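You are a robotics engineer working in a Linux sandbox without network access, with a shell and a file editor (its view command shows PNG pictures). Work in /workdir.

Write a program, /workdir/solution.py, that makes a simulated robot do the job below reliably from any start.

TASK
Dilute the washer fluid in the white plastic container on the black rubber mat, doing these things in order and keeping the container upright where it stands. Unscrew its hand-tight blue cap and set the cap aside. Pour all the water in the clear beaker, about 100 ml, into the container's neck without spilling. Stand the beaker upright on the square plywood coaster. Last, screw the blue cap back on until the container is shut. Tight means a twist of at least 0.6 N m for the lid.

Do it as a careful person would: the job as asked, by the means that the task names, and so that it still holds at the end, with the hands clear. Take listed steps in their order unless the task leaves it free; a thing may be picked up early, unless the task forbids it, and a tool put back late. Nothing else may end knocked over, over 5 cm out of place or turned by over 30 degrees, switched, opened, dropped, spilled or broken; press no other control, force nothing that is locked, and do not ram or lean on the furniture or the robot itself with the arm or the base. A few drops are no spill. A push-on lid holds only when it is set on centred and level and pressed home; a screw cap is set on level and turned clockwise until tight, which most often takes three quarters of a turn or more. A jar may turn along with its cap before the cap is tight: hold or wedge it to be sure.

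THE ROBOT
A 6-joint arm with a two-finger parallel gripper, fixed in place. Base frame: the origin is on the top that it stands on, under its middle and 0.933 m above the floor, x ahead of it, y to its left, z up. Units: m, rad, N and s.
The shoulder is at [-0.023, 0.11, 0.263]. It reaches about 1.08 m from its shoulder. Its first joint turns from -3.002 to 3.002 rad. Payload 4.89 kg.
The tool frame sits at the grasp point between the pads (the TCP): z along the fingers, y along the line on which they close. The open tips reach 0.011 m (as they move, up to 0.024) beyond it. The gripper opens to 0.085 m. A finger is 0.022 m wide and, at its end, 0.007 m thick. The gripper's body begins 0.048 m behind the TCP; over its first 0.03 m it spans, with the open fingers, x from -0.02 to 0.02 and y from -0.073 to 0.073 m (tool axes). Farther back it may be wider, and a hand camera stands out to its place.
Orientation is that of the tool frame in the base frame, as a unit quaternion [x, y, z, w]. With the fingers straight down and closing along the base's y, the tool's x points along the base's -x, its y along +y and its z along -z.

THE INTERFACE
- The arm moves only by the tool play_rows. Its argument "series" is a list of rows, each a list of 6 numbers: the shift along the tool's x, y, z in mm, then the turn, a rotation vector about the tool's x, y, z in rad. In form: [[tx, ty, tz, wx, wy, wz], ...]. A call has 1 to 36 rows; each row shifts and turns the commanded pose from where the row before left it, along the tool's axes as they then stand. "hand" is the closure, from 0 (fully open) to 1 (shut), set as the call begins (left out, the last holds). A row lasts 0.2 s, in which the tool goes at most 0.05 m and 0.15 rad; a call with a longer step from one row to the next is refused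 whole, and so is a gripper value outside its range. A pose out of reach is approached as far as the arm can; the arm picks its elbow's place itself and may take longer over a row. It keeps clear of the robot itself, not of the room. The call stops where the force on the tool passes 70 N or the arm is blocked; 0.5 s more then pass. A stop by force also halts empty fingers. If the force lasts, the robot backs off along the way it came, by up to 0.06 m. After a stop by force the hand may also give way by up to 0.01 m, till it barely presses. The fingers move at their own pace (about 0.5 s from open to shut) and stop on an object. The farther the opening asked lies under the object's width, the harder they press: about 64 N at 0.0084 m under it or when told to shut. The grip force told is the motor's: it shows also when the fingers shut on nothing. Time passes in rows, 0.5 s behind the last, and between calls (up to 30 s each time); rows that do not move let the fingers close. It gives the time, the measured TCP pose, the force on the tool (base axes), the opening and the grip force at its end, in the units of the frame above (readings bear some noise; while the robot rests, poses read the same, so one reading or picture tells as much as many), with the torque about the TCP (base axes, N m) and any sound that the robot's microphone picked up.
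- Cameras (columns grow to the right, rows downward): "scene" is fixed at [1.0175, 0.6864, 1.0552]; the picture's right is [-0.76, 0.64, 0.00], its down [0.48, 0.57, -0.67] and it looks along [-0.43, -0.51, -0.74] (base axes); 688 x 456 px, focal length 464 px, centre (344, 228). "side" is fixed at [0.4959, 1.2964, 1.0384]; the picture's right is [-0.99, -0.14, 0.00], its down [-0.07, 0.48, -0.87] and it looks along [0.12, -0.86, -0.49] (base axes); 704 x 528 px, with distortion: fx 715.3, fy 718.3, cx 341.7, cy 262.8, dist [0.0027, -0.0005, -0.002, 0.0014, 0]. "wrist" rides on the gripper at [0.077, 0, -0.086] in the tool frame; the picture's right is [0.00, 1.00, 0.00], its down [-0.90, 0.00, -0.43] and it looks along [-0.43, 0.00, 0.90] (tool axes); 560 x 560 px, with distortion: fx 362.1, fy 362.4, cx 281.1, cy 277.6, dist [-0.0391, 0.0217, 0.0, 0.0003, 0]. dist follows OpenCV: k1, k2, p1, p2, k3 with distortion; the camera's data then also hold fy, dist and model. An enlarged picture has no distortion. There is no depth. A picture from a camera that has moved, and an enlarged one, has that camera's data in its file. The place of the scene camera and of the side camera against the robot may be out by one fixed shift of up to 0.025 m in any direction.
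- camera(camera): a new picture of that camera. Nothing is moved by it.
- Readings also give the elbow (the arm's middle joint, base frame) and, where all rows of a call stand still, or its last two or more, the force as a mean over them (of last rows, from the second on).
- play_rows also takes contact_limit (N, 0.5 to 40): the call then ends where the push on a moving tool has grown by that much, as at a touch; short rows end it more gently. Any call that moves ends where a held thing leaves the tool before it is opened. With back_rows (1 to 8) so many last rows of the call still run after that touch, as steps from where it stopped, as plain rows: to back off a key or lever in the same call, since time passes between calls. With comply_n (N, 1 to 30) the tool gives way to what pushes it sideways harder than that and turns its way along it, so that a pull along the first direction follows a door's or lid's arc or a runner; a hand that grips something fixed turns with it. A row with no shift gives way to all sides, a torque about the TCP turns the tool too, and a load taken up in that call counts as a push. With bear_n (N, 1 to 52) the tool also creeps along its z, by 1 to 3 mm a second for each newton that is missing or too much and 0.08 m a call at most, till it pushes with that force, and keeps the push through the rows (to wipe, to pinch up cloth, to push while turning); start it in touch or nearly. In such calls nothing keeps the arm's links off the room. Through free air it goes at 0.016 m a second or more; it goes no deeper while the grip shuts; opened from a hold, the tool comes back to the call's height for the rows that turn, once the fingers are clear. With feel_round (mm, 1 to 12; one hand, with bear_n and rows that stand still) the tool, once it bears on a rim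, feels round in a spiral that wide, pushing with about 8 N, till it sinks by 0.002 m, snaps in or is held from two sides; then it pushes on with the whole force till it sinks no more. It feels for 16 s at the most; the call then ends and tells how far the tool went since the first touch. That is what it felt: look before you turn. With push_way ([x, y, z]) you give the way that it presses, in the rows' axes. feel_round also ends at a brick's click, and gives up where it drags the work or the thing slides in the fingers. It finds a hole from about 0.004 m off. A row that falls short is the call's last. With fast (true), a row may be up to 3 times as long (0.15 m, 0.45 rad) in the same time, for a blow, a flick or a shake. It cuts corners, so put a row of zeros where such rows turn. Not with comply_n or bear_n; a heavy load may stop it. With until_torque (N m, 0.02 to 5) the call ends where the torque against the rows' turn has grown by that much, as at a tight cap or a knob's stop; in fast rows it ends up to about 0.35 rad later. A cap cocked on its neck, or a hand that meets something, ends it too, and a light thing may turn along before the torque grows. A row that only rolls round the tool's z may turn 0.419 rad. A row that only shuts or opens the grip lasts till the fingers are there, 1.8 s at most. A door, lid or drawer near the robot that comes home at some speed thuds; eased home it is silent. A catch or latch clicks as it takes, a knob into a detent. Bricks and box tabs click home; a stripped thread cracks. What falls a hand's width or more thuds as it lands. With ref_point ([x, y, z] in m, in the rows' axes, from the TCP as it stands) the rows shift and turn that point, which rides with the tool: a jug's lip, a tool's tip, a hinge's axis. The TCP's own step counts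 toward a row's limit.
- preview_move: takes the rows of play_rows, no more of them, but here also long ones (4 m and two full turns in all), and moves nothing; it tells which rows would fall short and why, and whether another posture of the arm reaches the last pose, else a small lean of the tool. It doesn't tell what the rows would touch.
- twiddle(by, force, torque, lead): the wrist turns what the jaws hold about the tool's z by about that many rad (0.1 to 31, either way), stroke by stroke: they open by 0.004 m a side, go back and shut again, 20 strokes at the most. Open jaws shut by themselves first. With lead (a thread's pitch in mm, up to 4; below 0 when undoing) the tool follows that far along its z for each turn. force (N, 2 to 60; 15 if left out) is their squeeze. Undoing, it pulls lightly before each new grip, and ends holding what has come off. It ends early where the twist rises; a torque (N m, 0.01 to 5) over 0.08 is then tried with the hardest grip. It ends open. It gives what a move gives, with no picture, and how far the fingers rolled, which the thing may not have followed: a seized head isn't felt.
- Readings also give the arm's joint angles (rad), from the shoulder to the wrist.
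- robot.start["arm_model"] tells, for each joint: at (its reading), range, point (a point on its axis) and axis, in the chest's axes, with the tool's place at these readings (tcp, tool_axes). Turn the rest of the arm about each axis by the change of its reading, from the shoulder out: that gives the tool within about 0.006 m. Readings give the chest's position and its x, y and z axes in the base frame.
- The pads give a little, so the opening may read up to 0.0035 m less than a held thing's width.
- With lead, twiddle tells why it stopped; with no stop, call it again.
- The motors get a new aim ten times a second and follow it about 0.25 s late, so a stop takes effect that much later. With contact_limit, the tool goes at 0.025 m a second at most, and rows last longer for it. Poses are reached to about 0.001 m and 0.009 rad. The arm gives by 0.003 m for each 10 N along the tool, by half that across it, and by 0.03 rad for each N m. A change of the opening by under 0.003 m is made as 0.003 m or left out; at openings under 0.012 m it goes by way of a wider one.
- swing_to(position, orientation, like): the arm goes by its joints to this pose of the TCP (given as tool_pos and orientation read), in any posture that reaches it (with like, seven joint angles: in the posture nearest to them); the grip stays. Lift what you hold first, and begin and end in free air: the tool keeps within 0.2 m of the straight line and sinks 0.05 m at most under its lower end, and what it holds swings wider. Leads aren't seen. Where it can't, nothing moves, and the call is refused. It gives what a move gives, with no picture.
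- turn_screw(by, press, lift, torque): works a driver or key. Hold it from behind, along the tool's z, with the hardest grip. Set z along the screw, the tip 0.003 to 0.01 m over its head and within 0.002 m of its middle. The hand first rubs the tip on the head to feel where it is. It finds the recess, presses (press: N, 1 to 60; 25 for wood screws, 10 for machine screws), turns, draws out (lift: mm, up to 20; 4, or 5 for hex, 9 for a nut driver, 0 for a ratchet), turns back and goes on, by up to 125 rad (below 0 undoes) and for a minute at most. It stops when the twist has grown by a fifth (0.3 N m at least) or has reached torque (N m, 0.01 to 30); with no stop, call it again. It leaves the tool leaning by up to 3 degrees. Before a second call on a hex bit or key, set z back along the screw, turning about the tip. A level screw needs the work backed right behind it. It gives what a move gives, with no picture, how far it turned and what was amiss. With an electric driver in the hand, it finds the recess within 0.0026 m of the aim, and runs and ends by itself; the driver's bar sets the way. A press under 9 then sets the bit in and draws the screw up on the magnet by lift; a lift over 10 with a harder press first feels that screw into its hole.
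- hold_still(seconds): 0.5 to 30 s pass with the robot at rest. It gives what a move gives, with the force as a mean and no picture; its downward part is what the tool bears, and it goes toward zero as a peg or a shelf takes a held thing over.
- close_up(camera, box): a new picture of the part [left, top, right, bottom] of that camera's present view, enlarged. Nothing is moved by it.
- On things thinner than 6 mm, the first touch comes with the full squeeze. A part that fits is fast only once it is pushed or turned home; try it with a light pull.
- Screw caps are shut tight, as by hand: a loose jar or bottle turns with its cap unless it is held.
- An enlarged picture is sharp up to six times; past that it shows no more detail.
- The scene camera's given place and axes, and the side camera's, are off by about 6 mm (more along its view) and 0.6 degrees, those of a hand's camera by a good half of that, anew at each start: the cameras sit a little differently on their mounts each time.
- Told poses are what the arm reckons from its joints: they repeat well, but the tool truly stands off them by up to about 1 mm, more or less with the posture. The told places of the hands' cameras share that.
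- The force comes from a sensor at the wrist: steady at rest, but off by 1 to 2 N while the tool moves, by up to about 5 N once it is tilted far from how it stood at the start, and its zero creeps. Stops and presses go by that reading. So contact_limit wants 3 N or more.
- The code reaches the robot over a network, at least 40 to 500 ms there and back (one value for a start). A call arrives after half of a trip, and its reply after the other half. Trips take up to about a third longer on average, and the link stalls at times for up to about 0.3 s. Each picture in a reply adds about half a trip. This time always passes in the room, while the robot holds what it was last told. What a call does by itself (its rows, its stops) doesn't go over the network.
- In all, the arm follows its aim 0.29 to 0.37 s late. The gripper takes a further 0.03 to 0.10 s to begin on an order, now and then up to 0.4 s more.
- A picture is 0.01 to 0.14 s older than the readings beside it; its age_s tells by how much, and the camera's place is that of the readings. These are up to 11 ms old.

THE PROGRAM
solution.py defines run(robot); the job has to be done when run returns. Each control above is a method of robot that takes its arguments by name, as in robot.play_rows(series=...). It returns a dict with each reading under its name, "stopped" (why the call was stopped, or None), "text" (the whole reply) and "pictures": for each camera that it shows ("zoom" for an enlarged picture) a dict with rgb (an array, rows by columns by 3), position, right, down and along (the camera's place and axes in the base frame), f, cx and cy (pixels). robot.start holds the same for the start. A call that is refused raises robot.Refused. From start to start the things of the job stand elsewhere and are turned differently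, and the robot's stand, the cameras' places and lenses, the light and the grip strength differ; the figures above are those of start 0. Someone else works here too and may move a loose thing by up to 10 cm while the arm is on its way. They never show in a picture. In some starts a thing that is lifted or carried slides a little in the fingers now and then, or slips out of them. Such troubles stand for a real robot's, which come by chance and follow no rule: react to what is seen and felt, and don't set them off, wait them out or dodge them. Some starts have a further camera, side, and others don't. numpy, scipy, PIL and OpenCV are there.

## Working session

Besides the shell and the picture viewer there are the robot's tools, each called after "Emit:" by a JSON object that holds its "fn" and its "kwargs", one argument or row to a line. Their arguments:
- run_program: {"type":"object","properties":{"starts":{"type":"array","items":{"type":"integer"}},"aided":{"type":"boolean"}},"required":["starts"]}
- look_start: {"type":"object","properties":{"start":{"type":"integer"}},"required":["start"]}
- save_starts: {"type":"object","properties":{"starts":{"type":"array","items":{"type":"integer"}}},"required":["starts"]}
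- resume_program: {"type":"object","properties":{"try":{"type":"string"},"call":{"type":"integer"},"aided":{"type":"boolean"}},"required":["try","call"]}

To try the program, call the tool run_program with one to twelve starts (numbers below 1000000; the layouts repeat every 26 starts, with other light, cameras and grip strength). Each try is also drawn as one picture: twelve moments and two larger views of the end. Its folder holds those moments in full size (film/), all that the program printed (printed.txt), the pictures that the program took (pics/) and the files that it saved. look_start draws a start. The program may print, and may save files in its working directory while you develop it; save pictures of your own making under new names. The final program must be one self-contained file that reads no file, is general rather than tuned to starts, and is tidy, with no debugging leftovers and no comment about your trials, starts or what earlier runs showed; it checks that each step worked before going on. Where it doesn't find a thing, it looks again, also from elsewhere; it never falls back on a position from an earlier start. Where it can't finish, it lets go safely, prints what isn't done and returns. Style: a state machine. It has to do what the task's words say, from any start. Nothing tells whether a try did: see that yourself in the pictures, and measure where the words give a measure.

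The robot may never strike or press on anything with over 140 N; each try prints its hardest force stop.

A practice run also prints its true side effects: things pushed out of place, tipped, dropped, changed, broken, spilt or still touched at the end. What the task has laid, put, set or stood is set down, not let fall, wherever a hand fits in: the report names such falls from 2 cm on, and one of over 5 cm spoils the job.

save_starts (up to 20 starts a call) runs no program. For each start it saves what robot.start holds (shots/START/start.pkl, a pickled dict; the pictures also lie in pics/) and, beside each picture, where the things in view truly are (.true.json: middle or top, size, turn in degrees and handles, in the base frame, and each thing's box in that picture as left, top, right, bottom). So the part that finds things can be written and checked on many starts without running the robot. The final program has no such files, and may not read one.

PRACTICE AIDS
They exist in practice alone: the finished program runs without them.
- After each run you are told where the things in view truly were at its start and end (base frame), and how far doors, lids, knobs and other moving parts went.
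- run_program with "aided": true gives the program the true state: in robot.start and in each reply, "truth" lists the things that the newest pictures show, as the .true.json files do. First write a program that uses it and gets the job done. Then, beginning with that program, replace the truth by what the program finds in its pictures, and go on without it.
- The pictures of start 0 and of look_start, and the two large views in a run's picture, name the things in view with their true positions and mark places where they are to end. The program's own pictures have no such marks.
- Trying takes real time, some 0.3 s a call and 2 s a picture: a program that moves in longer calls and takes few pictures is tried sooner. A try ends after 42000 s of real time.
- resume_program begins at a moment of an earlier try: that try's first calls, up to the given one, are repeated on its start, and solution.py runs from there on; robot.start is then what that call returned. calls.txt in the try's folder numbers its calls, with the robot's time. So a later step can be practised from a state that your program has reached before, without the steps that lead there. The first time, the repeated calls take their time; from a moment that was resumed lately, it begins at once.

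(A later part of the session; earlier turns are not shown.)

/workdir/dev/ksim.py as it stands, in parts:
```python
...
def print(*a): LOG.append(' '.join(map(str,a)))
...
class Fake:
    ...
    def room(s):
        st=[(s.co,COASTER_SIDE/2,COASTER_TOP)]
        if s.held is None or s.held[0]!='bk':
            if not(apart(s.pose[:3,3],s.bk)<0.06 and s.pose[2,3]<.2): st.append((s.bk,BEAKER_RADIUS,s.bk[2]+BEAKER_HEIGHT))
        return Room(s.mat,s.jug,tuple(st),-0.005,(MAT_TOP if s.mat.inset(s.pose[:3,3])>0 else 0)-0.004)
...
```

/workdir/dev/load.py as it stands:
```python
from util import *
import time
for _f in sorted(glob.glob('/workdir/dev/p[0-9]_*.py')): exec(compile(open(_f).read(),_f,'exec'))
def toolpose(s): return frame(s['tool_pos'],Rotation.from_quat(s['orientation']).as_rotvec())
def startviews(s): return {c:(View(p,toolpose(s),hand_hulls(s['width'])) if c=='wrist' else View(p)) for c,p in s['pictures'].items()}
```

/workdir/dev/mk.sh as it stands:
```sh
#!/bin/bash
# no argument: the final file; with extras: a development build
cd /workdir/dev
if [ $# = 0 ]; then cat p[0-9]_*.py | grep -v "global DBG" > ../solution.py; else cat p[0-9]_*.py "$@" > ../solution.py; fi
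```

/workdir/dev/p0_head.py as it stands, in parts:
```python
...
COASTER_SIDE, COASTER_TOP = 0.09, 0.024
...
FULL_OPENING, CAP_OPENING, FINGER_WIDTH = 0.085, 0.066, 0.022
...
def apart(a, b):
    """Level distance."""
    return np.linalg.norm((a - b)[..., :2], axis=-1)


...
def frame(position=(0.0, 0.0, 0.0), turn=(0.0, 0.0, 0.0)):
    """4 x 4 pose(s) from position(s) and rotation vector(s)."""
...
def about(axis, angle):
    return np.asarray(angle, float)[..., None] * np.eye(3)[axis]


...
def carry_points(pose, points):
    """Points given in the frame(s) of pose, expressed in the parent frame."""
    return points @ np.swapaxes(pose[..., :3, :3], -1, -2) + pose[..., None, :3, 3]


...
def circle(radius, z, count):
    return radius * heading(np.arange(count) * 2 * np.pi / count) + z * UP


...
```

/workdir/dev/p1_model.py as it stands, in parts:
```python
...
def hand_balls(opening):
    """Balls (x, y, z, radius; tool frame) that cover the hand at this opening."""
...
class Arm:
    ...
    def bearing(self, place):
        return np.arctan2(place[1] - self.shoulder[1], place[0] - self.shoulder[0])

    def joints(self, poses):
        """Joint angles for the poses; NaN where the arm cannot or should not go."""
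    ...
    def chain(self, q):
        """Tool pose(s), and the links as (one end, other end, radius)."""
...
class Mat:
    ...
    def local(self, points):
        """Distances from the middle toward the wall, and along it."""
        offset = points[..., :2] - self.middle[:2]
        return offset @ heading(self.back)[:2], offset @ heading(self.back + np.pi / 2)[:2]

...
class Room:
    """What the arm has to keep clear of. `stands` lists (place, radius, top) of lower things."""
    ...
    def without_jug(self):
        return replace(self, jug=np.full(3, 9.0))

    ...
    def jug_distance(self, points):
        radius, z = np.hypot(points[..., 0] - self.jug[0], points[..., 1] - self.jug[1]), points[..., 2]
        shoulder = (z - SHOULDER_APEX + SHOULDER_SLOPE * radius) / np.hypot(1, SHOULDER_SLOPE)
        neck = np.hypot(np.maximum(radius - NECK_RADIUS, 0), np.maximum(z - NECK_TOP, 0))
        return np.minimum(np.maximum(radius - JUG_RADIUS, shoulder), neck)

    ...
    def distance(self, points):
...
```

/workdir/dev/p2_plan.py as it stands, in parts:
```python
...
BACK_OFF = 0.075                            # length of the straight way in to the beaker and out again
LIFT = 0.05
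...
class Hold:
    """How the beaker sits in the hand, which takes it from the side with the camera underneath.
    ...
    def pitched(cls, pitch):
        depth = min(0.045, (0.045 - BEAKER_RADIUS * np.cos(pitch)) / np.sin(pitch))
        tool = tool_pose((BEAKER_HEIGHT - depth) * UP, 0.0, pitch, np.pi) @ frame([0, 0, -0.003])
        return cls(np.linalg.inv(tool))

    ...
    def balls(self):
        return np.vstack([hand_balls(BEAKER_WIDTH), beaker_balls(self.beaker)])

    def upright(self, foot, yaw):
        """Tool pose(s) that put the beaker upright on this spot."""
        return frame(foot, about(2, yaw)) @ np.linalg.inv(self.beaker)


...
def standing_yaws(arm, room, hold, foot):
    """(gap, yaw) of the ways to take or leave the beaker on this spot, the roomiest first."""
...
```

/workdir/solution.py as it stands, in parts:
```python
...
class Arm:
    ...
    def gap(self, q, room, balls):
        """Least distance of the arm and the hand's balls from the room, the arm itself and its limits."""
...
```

```bash
cd /workdir; cat > dev/moved.py <<'E'
import sys,json,glob,cv2,numpy as np,os
run=sys.argv[1]; ims=[]
for a in sys.argv[2:]:
    s,b=a.split(':')[:2]; d=f'/workdir/runs/{run}_start{s}'; p=np.array([*map(float,b.split(',')),0.111]); hits=[]
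    for j in sorted(glob.glob(d+'/pics/*_wrist.json')):
        c=json.load(open(j)); R=np.array([c['right'],c['down'],c['along']]); l=R@(p-np.array(c['position']))
        if 80<int(os.path.basename(j)[:3])<125 and 0.17<l[2]<0.3 and np.hypot(l[0],l[1])/l[2]<0.6 and c['along'][2]<-0.6: hits.append((j,c,R))
    if not hits: ims.append(np.zeros((280,280,3),np.uint8)); continue
    j,c,R=hits[-1]; im=cv2.imread(j[:-4]+'png')
    for t in np.linspace(0,6.28,16):
        l=R@(p+0.035*np.array([np.cos(t),np.sin(t),0])-np.array(c['position'])); cv2.circle(im,(int(c['cx']+c['f']*l[0]/l[2]),int(c['cy']+c['f']*l[1]/l[2])),3,(0,255,0),-1)
    im=cv2.resize(im,(280,280),interpolation=cv2.INTER_AREA); cv2.putText(im,s+' '+os.path.basename(j)[:3],(4,16),0,0.6,(0,255,255),2); ims.append(im)
while len(ims)%4: ims.append(ims[0]*0)
cv2.imwrite(f'/workdir/work/mv{run}.png',np.vstack([np.hstack(ims[k:k+4]) for k in range(0,len(ims),4)]))
E
python dev/moved.py 030 146:0.913,0.099 300:0.811,-0.62 301:0.545,-0.491 302:0.913,0.099 303:0.89,0.272 304:0.638,-0.683 305:0.71,0.164 306:1.044,0.193 307:0.811,0.358 308:0.48,-0.555 309:0.7,0.139 310:0.962,0.243
```

```text
(no output)
```

View /workdir/work/mv030.png

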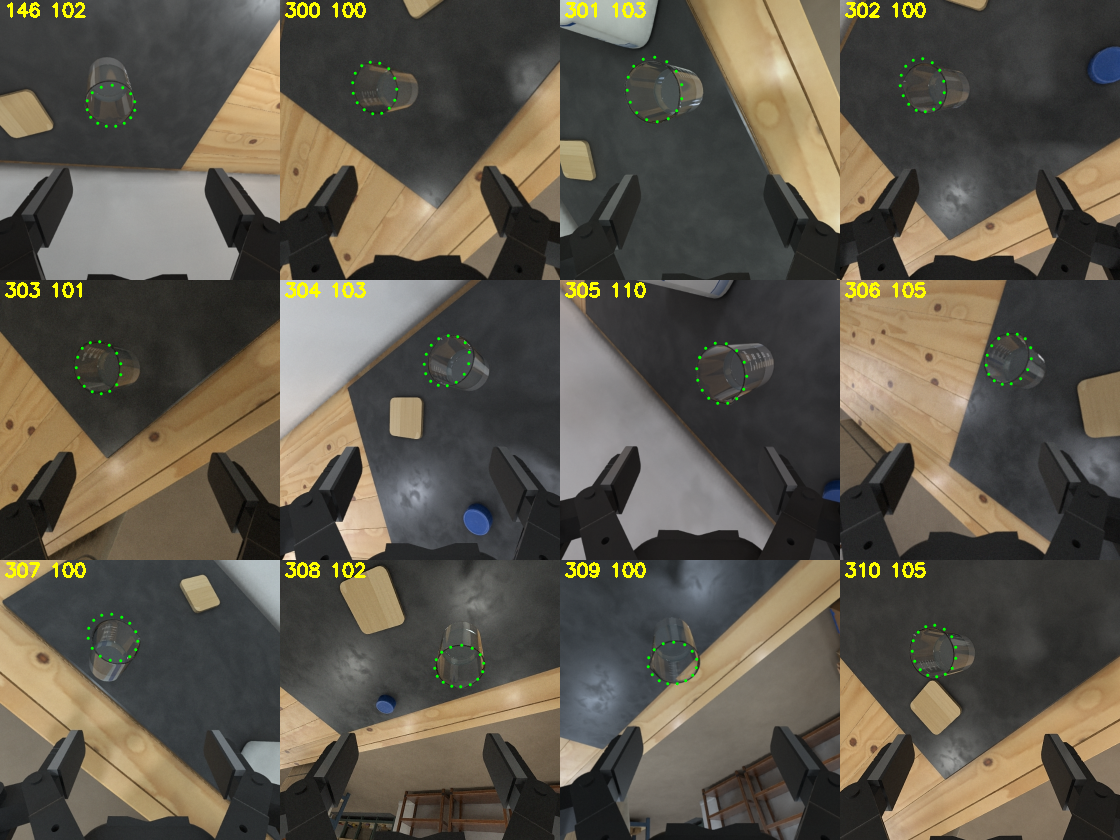

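```bash
cd /workdir/dev; while pgrep -f "ksim.py" >/dev/null; do sleep 15; done; tail -n 1 k_base.txt k_pert.txt k_drop.txt k_move.txt
```

```text
Still running in the background as job /tmp/bash_jobs.1000/28b3e83b7c3c (pid 9320).
```

```bash
cd /workdir/dev; ps aux | grep ksim.py | grep -v grep | cut -c1-200; tail -n 1 k_base.txt; grep -c narrow k_base.txt; cat k_pert.txt | cut -c1-260
```

```text
agent     9280  0.0  0.1   5260  4152 ?        S    18:33   0:00 sh -c python ksim.py 0 0 "range(40)" > k_base.txt 2>&1; LIMIT=200 python ksim.py 1 0 "range(200)" > k_pert.txt 2>&1; python ksim.py 0 2
failed 0 of 40 drops 0
0
0 FAIL t=559 looks 68 cpu 13 worst (0.0033, 'SET_CAP_ASIDE') jug [0.6079 0.0119] bk [0.9542 0.2441] co [1.0783 0.1547] spout 129 | ['   pour pitch 51 spout -170 side 0 fall 0.013']
         noway carry_over 0 start gap [0.055] goal  d: bk 0.86 co 1.03 cap 0.51 cap [ 0.489  -0.2773] to jug 0.31 bk 0.58 across bk -0.01 co 0.07 cap -0.04 53.0
      STAND_BEAKER: there is no free way for the arm
      TAKE_BEAKER: the beaker is out of reach
      TAKE_BEAKER: the beaker is out of reach
      TAKE_BEAKER: the beaker is out of reach
      TAKE_BEAKER: the beaker is out of reach
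      TAKE_BEAKER: the beaker is out of reach
15 FAIL t=581 looks 68 cpu 14 worst (0.0033, 'SET_CAP_ASIDE') jug [ 0.3159 -0.4973] bk [ 0.6027 -0.4558] co [ 0.6302 -0.8225] spout 20 | ['   pour pitch 49 spout -63 side -63 fall 0.011']
         noway carry_over 0 start gap [0.0606] goal  d: bk 0.83 co 1.00 cap 0.72 cap [ 0.1127 -0.7222] to jug 0.30 bk 0.46 across bk -0.00 co 0.16 cap 0.07 50.0
      STAND_BEAKER: there is no free way for the arm
      TAKE_BEAKER: the beaker is out of reach
      TAKE_BEAKER: the beaker is out of reach
      TAKE_BEAKER: the beaker is out of reach
      TAKE_BEAKER: the beaker is out of reach
      TAKE_BEAKER: the beaker is out of reach
21 FAIL t=579 looks 71 cpu 11 worst (0.0033, 'SET_CAP_ASIDE') jug [ 0.5059 -0.0292] bk [0.8794 0.4072] co [1.0723 0.1527] spout -28 | ['   pour pitch 68 spout -3 side -3 fall 0.011']
         noway carry_over 0 start gap [0.065] goal  d: bk 0.90 co 1.02 cap 0.78 cap [0.8351 0.001 ] to jug 0.33 bk 0.14 across bk 0.09 co 0.13 cap 0.06 71.0
      STAND_BEAKER: there is no free way for the arm
      TAKE_BEAKER: the beaker is out of reach
      TAKE_BEAKER: the beaker is out of reach
      TAKE_BEAKER: the beaker is out of reach
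      TAKE_BEAKER: the beaker is out of reach
      TAKE_BEAKER: the beaker is out of reach
26 FAIL t=549 looks 68 cpu 13 worst (0.0033, 'SET_CAP_ASIDE') jug [0.6248 0.0567] bk [0.9316 0.2317] co [1.0709 0.1734] spout 162 | ['   pour pitch 38 spout 69 side 69 fall 0.014']
         noway carry_over 0 start gap [0.0648] goal  d: bk 0.84 co 1.03 cap 0.59 cap [ 0.5903 -0.26  ] to jug 0.32 bk 0.47 across bk -0.00 co 0.07 cap 0.03 40.0
      STAND_BEAKER: there is no free way for the arm
      TAKE_BEAKER: the beaker is out of reach
      TAKE_BEAKER: the beaker is out of reach
      TAKE_BEAKER: the beaker is out of reach
      TAKE_BEAKER: the beaker is out of reach
      TAKE_BEAKER: the beaker is out of reach
27 ok t=433 looks 30 cpu 104 worst (0.0033, 'SET_CAP_ASIDE') jug [ 0.2231 -0.4171] bk [ 0.9014 -0.4269] co [ 0.6867 -0.7083] spout 130 | ['   pour pitch 41 spout 126 side -15 fall 0.012']
         narrow way in POUR least gap 0.013
         narrow way in STAND_BEAKER least gap 0.013
39 ok t=378 looks 30 cpu 7 worst (0.0033, 'SET_CAP_ASIDE') jug [0.8201 0.3427] bk [ 0.4338 -0.0049] co [0.3645 0.2041] spout -49 | ['   pour pitch 60 spout 60 side 60 fall 0.016']
         noway go_over 1 start gap [0.0474] goal [-0.] d: bk 0.37 co 0.37 cap 0.83 cap [0.8201 0.3427] to jug 0.00 bk 0.52 across bk -0.17 co 0.04 cap 0.16 None
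40 FAIL t=581 looks 68 cpu 12 worst (0.0033, 'SET_CAP_ASIDE') jug [0.5972 0.0043] bk [0.9717 0.2644] co [1.0698 0.1674] spout -9 | ['   pour pitch 61 spout 14 side 14 fall 0.010']
         noway carry_over 0 start gap [0.065] goal  d: bk 0.89 co 1.02 cap 0.59 cap [ 0.5633 -0.302 ] to jug 0.31 bk 0.55 across bk 0.02 co 0.06 cap 0.03 60.0
      STAND_BEAKER: there is no free way for the arm
      TAKE_BEAKER: the beaker is out of reach
      TAKE_BEAKER: the beaker is out of reach
      TAKE_BEAKER: the beaker is out of reach
      TAKE_BEAKER: the beaker is out of reach
      TAKE_BEAKER: the beaker is out of reach
59 ok t=390 looks 30 cpu 52 worst (0.0033, 'SET_CAP_ASIDE') jug [0.9039 0.0538] bk [0.7117 0.2212] co [0.4511 0.0211] spout -29 | ['   pour pitch 39 spout -16 side -16 fall 0.010']
         narrow way in STAND_BEAKER least gap 0.017
61 FAIL t=585 looks 68 cpu 23 worst (0.0033, 'SET_CAP_ASIDE') jug [ 0.5534 -0.0103] bk [0.8314 0.2787] co [1.0565 0.1513] spout 179 | ['   pour pitch 50 spout 64 side 0 fall 0.013']
         noway carry_over 0 start gap [0.065] goal  d: bk 0.86 co 1.01 cap 0.56 cap [ 0.5381 -0.2959] to jug 0.29 bk 0.53 across bk 0.07 co 0.12 cap 0.07 49.0
      STAND_BEAKER: there is no free way for the arm
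      TAKE_BEAKER: the beaker is out of reach
      TAKE_BEAKER: the beaker is out of reach
      TAKE_BEAKER: the beaker is out of reach
      TAKE_BEAKER: the beaker is out of reach
      TAKE_BEAKER: the beaker is out of reach
66 FAIL t=626 looks 68 cpu 17 worst (0.0033, 'SET_CAP_ASIDE') jug [ 0.5979 -0.0021] bk [0.8739 0.1996] co [1.0528 0.1301] spout -143 | ['   pour pitch 80 spout -0 side -0 fall 0.011']
         noway carry_over 0 start gap [0.0515] goal  d: bk 0.87 co 1.00 cap 0.57 cap [ 0.541  -0.3096] to jug 0.31 bk 0.54 across bk 0.04 co 0.08 cap 0.03 81.0
      STAND_BEAKER: there is no free way for the arm
      TAKE_BEAKER: the beaker is out of reach
      TAKE_BEAKER: the beaker is out of reach
      TAKE_BEAKER: the beaker is out of reach
      TAKE_BEAKER: the beaker is out of reach
      TAKE_BEAKER: the beaker is out of reach
80 FAIL t=563 looks 68 cpu 12 worst (0.0032, 'POUR') jug [0.614  0.0128] bk [0.8552 0.2481] co [1.0336 0.1819] spout -121 | ['   pour pitch 59 spout -34 side -34 fall 0.010']
         noway carry_over 0 start gap [0.065] goal  d: bk 0.88 co 0.99 cap 0.51 cap [ 0.489  -0.2773] to jug 0.32 bk 0.61 across bk -0.04 co 0.02 cap -0.04 59.0
      STAND_BEAKER: there is no free way for the arm
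      TAKE_BEAKER: the beaker is out of reach
      TAKE_BEAKER: the beaker is out of reach
      TAKE_BEAKER: the beaker is out of reach
      TAKE_BEAKER: the beaker is out of reach
      TAKE_BEAKER: the beaker is out of reach
106 FAIL t=564 looks 68 cpu 12 worst (0.0033, 'SET_CAP_ASIDE') jug [0.6471 0.0716] bk [0.8482 0.2212] co [1.0434 0.2341] spout -63 | ['   pour pitch 60 spout 16 side 16 fall 0.010']
         noway carry_over 0 start gap [0.0648] goal  d: bk 0.87 co 1.01 cap 0.60 cap [ 0.615  -0.2351] to jug 0.31 bk 0.49 across bk -0.02 co 0.00 cap 0.03 60.0
      STAND_BEAKER: there is no free way for the arm
      TAKE_BEAKER: the beaker is out of reach
      TAKE_BEAKER: the beaker is out of reach
      TAKE_BEAKER: the beaker is out of reach
      TAKE_BEAKER: the beaker is out of reach
      TAKE_BEAKER: the beaker is out of reach
120 FAIL t=591 looks 74 cpu 15 worst (0.0033, 'SET_CAP_ASIDE') jug [0.6285 0.0274] bk [0.8378 0.2655] co [1.0401 0.1839] spout 136 | ['   pour pitch 70 spout 4 side 4 fall 0.011']
         noway carry_over 0 start gap [0.065] goal  d: bk 0.89 co 1.00 cap 0.55 cap [ 0.5385 -0.2773] to jug 0.32 bk 0.56 across bk 0.02 co 0.02 cap -0.00 69.0
      STAND_BEAKER: there is no free way for the arm
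      TAKE_BEAKER: the beaker is out of reach
      TAKE_BEAKER: the beaker is out of reach
      TAKE_BEAKER: the beaker is out of reach
      TAKE_BEAKER: the beaker is out of reach
      TAKE_BEAKER: the beaker is out of reach
178 FAIL t=607 looks 68 cpu 14 worst (0.0033, 'SET_CAP_ASIDE') jug [ 0.3756 -0.4853] bk [ 0.6413 -0.6877] co [ 0.7805 -0.7039] spout 109 | ['   pour pitch 59 spout -132 side 0 fall 0.013']
         noway carry_over 0 start gap [0.0635] goal  d: bk 0.88 co 1.01 cap 0.83 cap [ 0.7732 -0.4159] to jug 0.40 bk 0.22 across bk 0.05 co 0.14 cap -0.15 59.0
      STAND_BEAKER: there is no free way for the arm
      TAKE_BEAKER: the beaker is out of reach
      TAKE_BEAKER: the beaker is out of reach
      TAKE_BEAKER: the beaker is out of reach
      TAKE_BEAKER: the beaker is out of reach
      TAKE_BEAKER: the beaker is out of reach
179 ok t=414 looks 30 cpu 48 worst (0.0033, 'SET_CAP_ASIDE') jug [0.8336 0.0105] bk [0.6825 0.211 ] co [ 0.5107 -0.0128] spout 47 | ['   pour pitch 40 spout -0 side -0 fall 0.011']
         narrow way in STAND_BEAKER least gap 0.016
186 FAIL t=572 looks 68 cpu 11 worst (0.0031, 'POUR') jug [0.5782 0.0122] bk [0.9138 0.1368] co [1.06   0.1832] spout -88 | ['   pour pitch 50 spout -15 side -15 fall 0.010']
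         noway carry_over 0 start gap [0.0648] goal  d: bk 0.87 co 1.02 cap 0.57 cap [ 0.541  -0.3096] to jug 0.32 bk 0.56 across bk 0.02 co 0.05 cap 0.03 49.0
      STAND_BEAKER: there is no free way for the arm
      TAKE_BEAKER: the beaker is out of reach
      TAKE_BEAKER: the beaker is out of reach
      TAKE_BEAKER: the beaker is out of reach
      TAKE_BEAKER: the beaker is out of reach
      TAKE_BEAKER: the beaker is out of reach
failed 12 of 200 drops 0
```

```bash
cd /workdir/dev; cat > y2.py <<'E'
import ksim,builtins
from ksim import *
P=builtins.print
np.set_printoptions(precision=3,suppress=True,linewidth=200)
def parts(arm,q,room,balls):
    pose,links=arm.chain(q); out=[]
    for a,b,r in links:
        pts=a+np.linspace(0,1,12)[:,None]*(b-a); out.append((room.jug_distance(pts).min()-r, room.without_jug.distance(pts).min()-r))
    p=carry_points(pose,balls[:,:3]); out.append(((room.jug_distance(p)-balls[:,3]).min(),(room.without_jug.distance(p)-balls[:,3]).min()))
    return np.array(out).T
for seed in (0,15,21,61,80,106,178):
    F=Fake(seed,1,0); arm=F.arm; room=Room(F.mat,F.jug,((F.co,COASTER_SIDE/np.sqrt(2),COASTER_TOP),),-0.005)
    P(seed,'jug d %.2f'%apart(F.jug,arm.shoulder),'co d %.2f'%apart(F.co,arm.shoulder),'bearing diff %.1f'%np.degrees(arm.bearing(F.jug)-arm.bearing(F.co)),'across %.2f'%F.mat.local(F.co)[0])
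    for pitch in (25,30,35,40,50,60):
        hold=Hold.pitched(np.radians(pitch)); yaws=arm.bearing(F.co)+np.radians(np.arange(-90,90,2.5)); there=hold.upright(F.co,yaws)[:,None]
        way=np.concatenate([there@frame(about(2,np.linspace(-BACK_OFF,0,3))),frame(about(2,np.linspace(0,LIFT,2)))@there],axis=1)
        q=arm.joints(way); g=arm.gap(q,room,hand_balls(FULL_OPENING)); k=g.min(axis=1).argmax(); w=g[k].argmin()
        P('  ',pitch,'yaw %.0f'%np.degrees(yaws[k]-arm.bearing(F.co)),g[k],*( (parts(arm,q[k,w],room,hand_balls(FULL_OPENING)).round(3).tolist()) if g[k,w]>-1 else ''))
P(arm.upper,arm.fore,arm.upper_side,arm.fore_side,arm.hand_side,arm.wrist_link,arm.hand_length)
for i in range(26):
    F=Fake(i,0,0); arm=F.arm; room=Room(F.mat,F.jug,((F.co,COASTER_SIDE/np.sqrt(2),COASTER_TOP),),-0.005)
    P(i,'jug %.2f bk %.2f co %.2f'%tuple(apart(p,arm.shoulder) for p in (F.jug,F.bk,F.co)),'diff bk %.0f co %.0f'%tuple(np.degrees(arm.bearing(F.jug)-arm.bearing(p)) for p in (F.bk,F.co)),[round(max([g for g,_ in standing_yaws(arm,room,Hold.pitched(np.radians(p)),F.co)],default=-1),3).__float__() for p in (30,40,50,60,70,80)])
E
python y2.py
```

```text
0 jug d 0.55 co d 1.03 bearing diff -7.4 across 0.07
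   25 yaw 42 [-0.004 -0.029 -0.049 -0.049 -0.042] [-0.042, -0.052, -0.048, 0.116, 0.1, 0.175, 0.262] [0.036, 0.027, 0.057, 0.059, 0.041, 0.084, 0.017]
   30 yaw 48 [ 0.011 -0.02  -0.049 -0.049 -0.032] [-0.042, -0.052, -0.049, 0.125, 0.106, 0.199, 0.273] [0.035, 0.026, 0.091, 0.08, 0.08, 0.095, 0.03]
   35 yaw 42 [ 0.016 -0.012 -0.047 -0.047 -0.014] [-0.011, -0.02, -0.049, 0.115, 0.098, 0.188, 0.265] [0.065, 0.078, 0.107, 0.096, 0.098, 0.11, 0.043]
   40 yaw 35 [ 0.019 -0.005 -0.038 -0.038 -0.003] [0.023, 0.011, -0.038, 0.105, 0.091, 0.176, 0.253] [0.065, 0.111, 0.126, 0.115, 0.113, 0.12, 0.046]
   50 yaw 28 [ 0.034  0.005 -0.028 -0.028 -0.006] [0.04, 0.022, -0.028, 0.108, 0.099, 0.188, 0.247] [0.065, 0.122, 0.131, 0.132, 0.142, 0.138, 0.053]
   60 yaw 10 [ 0.028 -0.008 -0.047 -0.047 -0.028] [0.03, 0.002, -0.045, 0.118, 0.121, 0.212, 0.243] [0.065, 0.099, 0.112, 0.154, 0.172, 0.15, 0.051]
15 jug d 0.56 co d 1.00 bearing diff -7.5 across 0.16
   25 yaw 55 [ 0.016 -0.004 -0.03  -0.03  -0.016] [-0.018, -0.024, -0.029, 0.103, 0.081, 0.186, 0.238] [0.065, 0.071, 0.082, 0.084, 0.048, 0.049, 0.016]
   30 yaw 55 [ 0.016  0.003 -0.028 -0.028 -0.002] [0.002, -0.005, -0.032, 0.103, 0.08, 0.189, 0.24] [0.065, 0.092, 0.101, 0.097, 0.048, 0.049, 0.016]
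   35 yaw 50 [ 0.025  0.006 -0.023 -0.023  0.009] [0.031, 0.024, -0.024, 0.092, 0.071, 0.174, 0.238] [0.065, 0.121, 0.113, 0.109, 0.066, 0.06, 0.019]
   40 yaw 53 [ 0.02   0.018 -0.016 -0.016  0.018] [0.031, 0.023, -0.016, 0.1, 0.079, 0.188, 0.242] [0.065, 0.12, 0.106, 0.102, 0.056, 0.054, 0.018]
   50 yaw 42 [ 0.033  0.028 -0.005 -0.005  0.02 ] [0.065, 0.053, -0.005, 0.09, 0.074, 0.176, 0.226] [0.065, 0.149, 0.124, 0.119, 0.082, 0.07, 0.022]
   60 yaw 32 [ 0.041  0.016 -0.013 -0.013  0.01 ] [0.071, 0.053, -0.016, 0.094, 0.086, 0.187, 0.217] [0.065, 0.147, 0.131, 0.124, 0.095, 0.078, 0.027]
21 jug d 0.45 co d 1.02 bearing diff -12.3 across 0.13
   25 yaw -15 [-0.009 -0.021 -0.039 -0.039 -0.009] [0.043, -0.028, -0.042, 0.17, 0.21, 0.24, 0.353] [0.065, 0.101, 0.039, 0.041, 0.018, 0.084, 0.017]
   30 yaw -25 [ 0.019  0.    -0.025 -0.025  0.006] [0.051, -0.021, -0.028, 0.19, 0.233, 0.278, 0.367] [0.065, 0.101, 0.065, 0.067, 0.046, 0.098, 0.03]
   35 yaw -18 [ 0.024  0.011 -0.013 -0.013  0.018] [0.068, -0.011, -0.014, 0.179, 0.216, 0.265, 0.356] [0.065, 0.13, 0.088, 0.09, 0.07, 0.11, 0.043]
   40 yaw -10 [ 0.031  0.019 -0.004 -0.004  0.019] [0.076, -0.004, -0.003, 0.175, 0.205, 0.26, 0.347] [0.065, 0.147, 0.11, 0.112, 0.093, 0.12, 0.046]
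   50 yaw 0 [ 0.053  0.03  -0.002 -0.002  0.023] [0.075, -0.002, -0.004, 0.187, 0.206, 0.279, 0.342] [0.065, 0.154, 0.142, 0.129, 0.137, 0.138, 0.053]
   60 yaw -3 [ 0.061  0.026 -0.03  -0.03  -0.008] [0.051, -0.03, -0.018, 0.213, 0.23, 0.319, 0.35] [0.065, 0.123, 0.131, 0.117, 0.163, 0.134, 0.051]
61 jug d 0.49 co d 1.01 bearing diff -9.8 across 0.12
   25 yaw -40 [-0.001 -0.026 -0.05  -0.05  -0.029] [0.075, -0.046, -0.052, 0.165, 0.219, 0.267, 0.315] [0.059, 0.053, 0.044, 0.046, 0.025, 0.084, 0.017]
   30 yaw 42 [ 0.013 -0.007 -0.037 -0.037 -0.004] [0.003, -0.017, -0.038, 0.143, 0.13, 0.212, 0.3] [0.065, 0.111, 0.061, 0.05, 0.072, 0.072, 0.03]
   35 yaw 45 [ 0.03   0.007 -0.024 -0.024  0.007] [0.014, -0.011, -0.024, 0.149, 0.135, 0.227, 0.303] [0.065, 0.121, 0.058, 0.047, 0.066, 0.064, 0.043]
   40 yaw 40 [ 0.04   0.017 -0.013 -0.013  0.011] [0.037, 0.005, -0.013, 0.143, 0.132, 0.221, 0.295] [0.065, 0.141, 0.073, 0.061, 0.084, 0.084, 0.046]
   50 yaw -32 [ 0.054  0.027 -0.001 -0.001  0.02 ] [0.085, 0.02, -0.001, 0.155, 0.191, 0.27, 0.315] [0.065, 0.141, 0.145, 0.15, 0.142, 0.138, 0.053]
   60 yaw -3 [ 0.05   0.023 -0.008 -0.008  0.018] [0.083, 0.023, -0.012, 0.149, 0.164, 0.252, 0.283] [0.065, 0.159, 0.141, 0.128, 0.169, 0.144, 0.051]
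80 jug d 0.55 co d 0.99 bearing diff -9.3 across 0.02
   25 yaw -53 [ 0.011 -0.007 -0.025 -0.025 -0.025] [0.12, -0.0, -0.024, 0.131, 0.202, 0.261, 0.251] [0.026, 0.02, 0.028, 0.054, 0.035, 0.084, 0.017]
   30 yaw -55 [ 0.014 -0.01  -0.027 -0.027 -0.017] [0.118, -0.002, -0.026, 0.132, 0.2, 0.269, 0.254] [0.052, 0.046, 0.044, 0.082, 0.067, 0.098, 0.03]
   35 yaw 58 [ 0.038  0.01  -0.023 -0.023  0.012] [0.028, 0.019, -0.023, 0.102, 0.081, 0.194, 0.243] [0.065, 0.118, 0.112, 0.101, 0.112, 0.105, 0.043]
   40 yaw 55 [ 0.047  0.018 -0.014 -0.014  0.019] [0.045, 0.034, -0.014, 0.098, 0.079, 0.19, 0.243] [0.065, 0.133, 0.121, 0.11, 0.124, 0.119, 0.046]
   50 yaw 45 [ 0.043  0.023 -0.003 -0.003  0.016] [0.079, 0.064, -0.004, 0.087, 0.075, 0.177, 0.227] [0.065, 0.162, 0.15, 0.138, 0.161, 0.138, 0.053]
   60 yaw -38 [ 0.051  0.022 -0.002 -0.002  0.018] [0.103, 0.055, -0.004, 0.101, 0.144, 0.232, 0.258] [0.065, 0.147, 0.131, 0.174, 0.16, 0.15, 0.051]
106 jug d 0.59 co d 1.01 bearing diff -6.4 across 0.00
   25 yaw 55 [ 0.029  0.008 -0.015 -0.015 -0.013] [-0.01, -0.016, -0.014, 0.084, 0.062, 0.168, 0.214] [0.041, 0.035, 0.081, 0.083, 0.071, 0.084, 0.017]
   30 yaw 58 [ 0.031  0.002 -0.018 -0.018 -0.014] [-0.009, -0.014, -0.019, 0.09, 0.066, 0.18, 0.217] [0.04, 0.034, 0.108, 0.096, 0.107, 0.098, 0.03]
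   35 yaw 55 [ 0.034  0.003 -0.027 -0.027 -0.   ] [-0.001, -0.007, -0.027, 0.084, 0.061, 0.173, 0.219] [0.065, 0.073, 0.118, 0.106, 0.125, 0.11, 0.043]
   40 yaw 53 [ 0.038  0.011 -0.025 -0.025  0.009] [0.019, 0.012, -0.026, 0.08, 0.058, 0.168, 0.22] [0.065, 0.093, 0.113, 0.116, 0.138, 0.12, 0.046]
   50 yaw 42 [ 0.028  0.021 -0.015 -0.015  0.019] [0.056, 0.047, -0.015, 0.069, 0.051, 0.154, 0.203] [0.065, 0.127, 0.137, 0.144, 0.158, 0.138, 0.053]
   60 yaw 27 [ 0.04   0.011 -0.016 -0.016  0.002] [0.068, 0.054, -0.016, 0.068, 0.06, 0.158, 0.189] [0.065, 0.133, 0.137, 0.173, 0.181, 0.15, 0.051]
178 jug d 0.58 co d 1.01 bearing diff -12.6 across 0.14
   25 yaw -45 [0.031 0.018 0.001 0.001 0.001] [0.151, 0.031, 0.001, 0.123, 0.209, 0.257, 0.256] [0.065, 0.075, 0.082, 0.098, 0.078, 0.134, 0.059]
   30 yaw -48 [0.03  0.017 0.001 0.001 0.001] [0.151, 0.03, 0.0, 0.125, 0.209, 0.267, 0.259] [0.048, 0.042, 0.06, 0.077, 0.058, 0.098, 0.03]
   35 yaw -50 [ 0.031  0.014 -0.001 -0.001  0.002] [0.149, 0.029, -0.002, 0.129, 0.209, 0.275, 0.263] [0.056, 0.05, 0.068, 0.096, 0.088, 0.11, 0.043]
   40 yaw -50 [ 0.038  0.015 -0.008 -0.008  0.007] [0.144, 0.026, -0.008, 0.126, 0.203, 0.275, 0.264] [0.065, 0.067, 0.077, 0.12, 0.113, 0.12, 0.046]
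   50 yaw -38 [ 0.049  0.023 -0.009 -0.009  0.026] [0.123, 0.056, -0.008, 0.095, 0.166, 0.238, 0.262] [0.065, 0.129, 0.127, 0.153, 0.141, 0.138, 0.053]
   60 yaw -27 [ 0.056  0.032 -0.002 -0.002  0.027] [0.105, 0.054, -0.003, 0.091, 0.149, 0.229, 0.255] [0.065, 0.132, 0.134, 0.154, 0.173, 0.14, 0.051]
0.4250261067868921 0.39198078830814764 0.13799661000000002 0.007012380000000015 0.13404314 0.1000013 0.24205036
0 jug 0.53 bk 0.85 co 0.94 diff bk -9 co -3 [0.03, 0.046, 0.053, 0.051, 0.042, 0.019]
1 jug 0.45 bk 0.91 co 0.98 diff bk -40 co -17 [0.022, 0.037, 0.051, 0.05, 0.029, -1.0]
2 jug 0.55 bk 0.85 co 0.93 diff bk -25 co -4 [-1.0, -1.0, -1.0, 0.008, 0.021, 0.02]
3 jug 0.78 bk 0.74 co 0.88 diff bk -18 co -17 [0.01, 0.024, 0.045, 0.051, 0.049, 0.045]
4 jug 0.57 bk 0.79 co 0.86 diff bk -43 co -26 [0.03, 0.046, 0.053, 0.051, 0.049, 0.045]
5 jug 0.57 bk 0.81 co 0.98 diff bk -27 co -39 [0.03, 0.046, 0.053, 0.051, 0.045, -1.0]
6 jug 0.82 bk 0.72 co 1.00 diff bk -24 co -20 [0.03, 0.046, 0.053, 0.042, 0.003, -1.0]
7 jug 0.54 bk 0.77 co 0.88 diff bk -12 co -30 [0.012, 0.042, 0.053, 0.051, 0.049, 0.045]
8 jug 0.48 bk 1.00 co 0.83 diff bk -20 co -4 [0.023, 0.024, 0.039, 0.051, 0.049, 0.045]
9 jug 0.52 bk 0.90 co 0.82 diff bk -38 co -19 [0.013, 0.034, 0.045, 0.051, 0.049, 0.045]
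10 jug 0.84 bk 0.70 co 0.35 diff bk 19 co -14 [0.03, 0.046, 0.05, 0.051, 0.046, 0.04]
11 jug 0.83 bk 0.52 co 0.52 diff bk 20 co -23 [0.03, 0.031, 0.031, 0.031, 0.013, -1.0]
12 jug 0.65 bk 0.81 co 1.02 diff bk -25 co -27 [0.03, 0.046, 0.053, 0.036, -1.0, -1.0]
13 jug 0.80 bk 0.36 co 0.40 diff bk 29 co -16 [0.03, 0.046, 0.053, 0.051, 0.049, 0.045]
14 jug 0.64 bk 0.97 co 0.89 diff bk -36 co -27 [0.03, 0.039, 0.053, 0.051, 0.049, 0.045]
15 jug 0.61 bk 0.69 co 0.93 diff bk -16 co -3 [0.028, 0.021, 0.017, 0.031, 0.041, 0.027]
16 jug 0.60 bk 0.86 co 0.83 diff bk -30 co -17 [0.03, 0.034, 0.044, 0.051, 0.049, 0.045]
17 jug 0.62 bk 0.87 co 0.92 diff bk -38 co -18 [0.03, 0.045, 0.05, 0.051, 0.049, 0.045]
18 jug 0.57 bk 0.89 co 1.00 diff bk -12 co -21 [0.03, 0.046, 0.043, 0.043, 0.011, -1.0]
19 jug 0.81 bk 0.67 co 0.45 diff bk -12 co 5 [0.03, 0.043, 0.053, 0.051, 0.049, 0.045]
20 jug 0.71 bk 1.00 co 0.88 diff bk -22 co -17 [0.028, 0.037, 0.045, 0.051, 0.049, 0.045]
21 jug 0.47 bk 0.83 co 0.95 diff bk -23 co -4 [0.02, 0.038, 0.05, 0.051, 0.041, 0.008]
22 jug 0.74 bk 0.70 co 0.86 diff bk -23 co -23 [0.03, 0.046, 0.053, 0.051, 0.049, 0.045]
23 jug 0.60 bk 0.65 co 1.01 diff bk -36 co -32 [0.03, 0.046, 0.053, 0.051, -1.0, -1.0]
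24 jug 0.66 bk 0.93 co 1.02 diff bk -21 co -26 [0.023, 0.032, 0.053, 0.038, -1.0, -1.0]
25 jug 0.76 bk 0.48 co 0.59 diff bk -1 co -26 [0.03, 0.046, 0.053, 0.051, 0.044, 0.028]
```

```bash
cd /workdir/dev; kill -- -$(cat /tmp/bash_jobs.1000/28b3e83b7c3c/pid) 2>/dev/null; for i in $(seq 56); do grep -q "^failed" k_move.txt 2>/dev/null && break; sleep 10; done; cat k_drop.txt k_move.txt | cut -c1-260
```

```text
36 ok t=509 looks 39 cpu 20 worst (0.0048, 'RECOVER') jug [0.853 0.286] bk [0.764 0.01 ] co [0.354 0.198] spout 72 | ['   pour pitch 38 spout 62 side 62 fall 0.012']
         ~drop cap [0.8682 0.155  0.038 ] to jug 0.13 co 0.52 inset 0.24
         narrow way in TAKE_BEAKER least gap 0.017
         ~drop cap [0.8639 0.137  0.038 ] to jug 0.15 co 0.51 inset 0.24
41 ok t=503 looks 38 cpu 13 worst (0.0018, 'FETCH_CAP') jug [ 0.222 -0.423] bk [ 0.85  -0.444] co [ 0.668 -0.769] spout 262 | ['   pour pitch 50 spout 9 side 9 fall 0.010']
         ~drop cap [ 0.3395 -0.4919  0.038 ] to jug 0.14 co 0.43 inset 0.16
         narrow way in TAKE_BEAKER least gap 0.016
         ~drop cap [ 0.4097 -0.5109  0.038 ] to jug 0.21 co 0.37 inset 0.18
failed 0 of 120 drops 199
25 ok t=421 looks 30 cpu 23 worst (0.0033, 'SET_CAP_ASIDE') jug [ 0.818 -0.02 ] bk [ 0.543 -0.002] co [0.601 0.244] spout 80 | ['   pour pitch 41 spout -1 side -1 fall 0.011']
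         ~moved co [0.672  0.1745 0.024 ]
         narrow way in STAND_BEAKER least gap 0.021
```

```bash
cd /workdir/dev; for i in $(seq 56); do grep -q "^failed" k_move.txt 2>/dev/null && break; sleep 10; done; cat k_move.txt | cut -c1-260; ./mk.sh; cd ..; awk 'length>120' solution.py | wc -l; grep -n -i -E "DBG|start [0-9]|trial|earlier run|open\(|pickle|truth" solution.py; python - <<'E'
import ast,re
src=open('/workdir/solution.py').read(); t=ast.parse(src); names=set()
for n in ast.walk(t):
    if isinstance(n,(ast.FunctionDef,ast.ClassDef)): names.add(n.name)
    elif isinstance(n,ast.alias): names.add((n.asname or n.name).split('.')[-1])
    elif isinstance(n,ast.Name) and isinstance(n.ctx,ast.Store): names.add(n.id)
    elif isinstance(n,ast.Attribute) and isinstance(n.ctx,ast.Store): names.add(n.attr)
print('used once:',[n for n in sorted(names) if len(re.findall(r'\b'+n+r'\b',src))<2])
E
diff dev/old/solution_run030.py solution.py
```

```text
25 ok t=421 looks 30 cpu 23 worst (0.0033, 'SET_CAP_ASIDE') jug [ 0.818 -0.02 ] bk [ 0.543 -0.002] co [0.601 0.244] spout 80 | ['   pour pitch 41 spout -1 side -1 fall 0.011']
         ~moved co [0.672  0.1745 0.024 ]
         narrow way in STAND_BEAKER least gap 0.021
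65 ok t=413 looks 30 cpu 19 worst (0.0033, 'SET_CAP_ASIDE') jug [ 0.818 -0.02 ] bk [ 0.543 -0.002] co [0.601 0.244] spout 80 | ['   pour pitch 41 spout -1 side -1 fall 0.011']
         narrow way in STAND_BEAKER least gap 0.020
failed 0 of 120 drops 22
0
used once: ['calibrate', 'check_beaker', 'fetch_cap', 'find_cap', 'find_things', 'give_up', 'recover', 'screw_down', 'set_cap_on', 'stand_beaker', 'survey', 'take_beaker', 'tighten', 'unscrew']
124a125,129
> TRAVEL_GAP = 0.022                          # kept from everything on free ways
> WORK_GAP = 0.012                            # kept while reaching for or setting down a thing
> LEAST_GAP = 0.003                           # has to do there if nothing else can be had
> 
> 
288a294
>     clearance: float = TRAVEL_GAP
323,325d328
< TRAVEL_GAP = 0.022                          # kept from everything on free ways
< WORK_GAP = 0.012                            # kept while reaching for or setting down a thing
< LEAST_GAP = 0.003                           # has to do there if nothing else can be had
349c352
<         need = np.minimum(TRAVEL_GAP, (end_gaps - 0.002 + 0.08 * distance(way[:, None], ends)).min(axis=1))
---
>         need = np.minimum(room.clearance, (end_gaps - 0.002 + 0.08 * distance(way[:, None], ends)).min(axis=1))
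361c364
<     nodes = np.vstack([ends] + [some[arm.gap(joints(some), room, balls) > TRAVEL_GAP + 0.01][:count]
---
>     nodes = np.vstack([ends] + [some[arm.gap(joints(some), room, balls) > room.clearance + 0.01][:count]
1299c1302,1303
<     def way_to(self, pose):
---
>     def way_to(self, pose, clearance):
>         room = replace(self.room, clearance=clearance)
1301,1302c1305,1306
<             return carry_route(self.arm, self.room, self.hold, self.driver.aim, pose)
<         return free_route(self.arm, self.room, self.balls, self.driver.aim, pose)
---
>             return carry_route(self.arm, room, self.hold, self.driver.aim, pose)
>         return free_route(self.arm, room, self.balls, self.driver.aim, pose)
1304,1305c1308,1310
<     def travel(self, route):
<         self.driver.route(route, **({} if self.hold is None else {"speed": 0.025, "turning": 0.08}))
---
>     def travel(self, route, pace=1.0):
>         speed, turning = (0.035, 0.1) if self.hold is None else (0.025, 0.08)
>         self.driver.route(route, speed=pace * speed, turning=pace * turning)
1308,1310c1313,1318
<         """Go to the first of these poses to which a way is free, and return it."""
<         for pose in poses[:8]:
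<             route = self.way_to(pose)
---
>         """Go to the first of these poses to which a way is free, and return it.
> 
>         A narrow way is the last choice, and is taken slowly.
>         """
>         for clearance, pose in itertools.product((TRAVEL_GAP, WORK_GAP), poses[:8]):
>             route = self.way_to(pose, clearance)
1312c1320
<                 self.travel(route)
---
>                 self.travel(route, clearance / TRAVEL_GAP)
```

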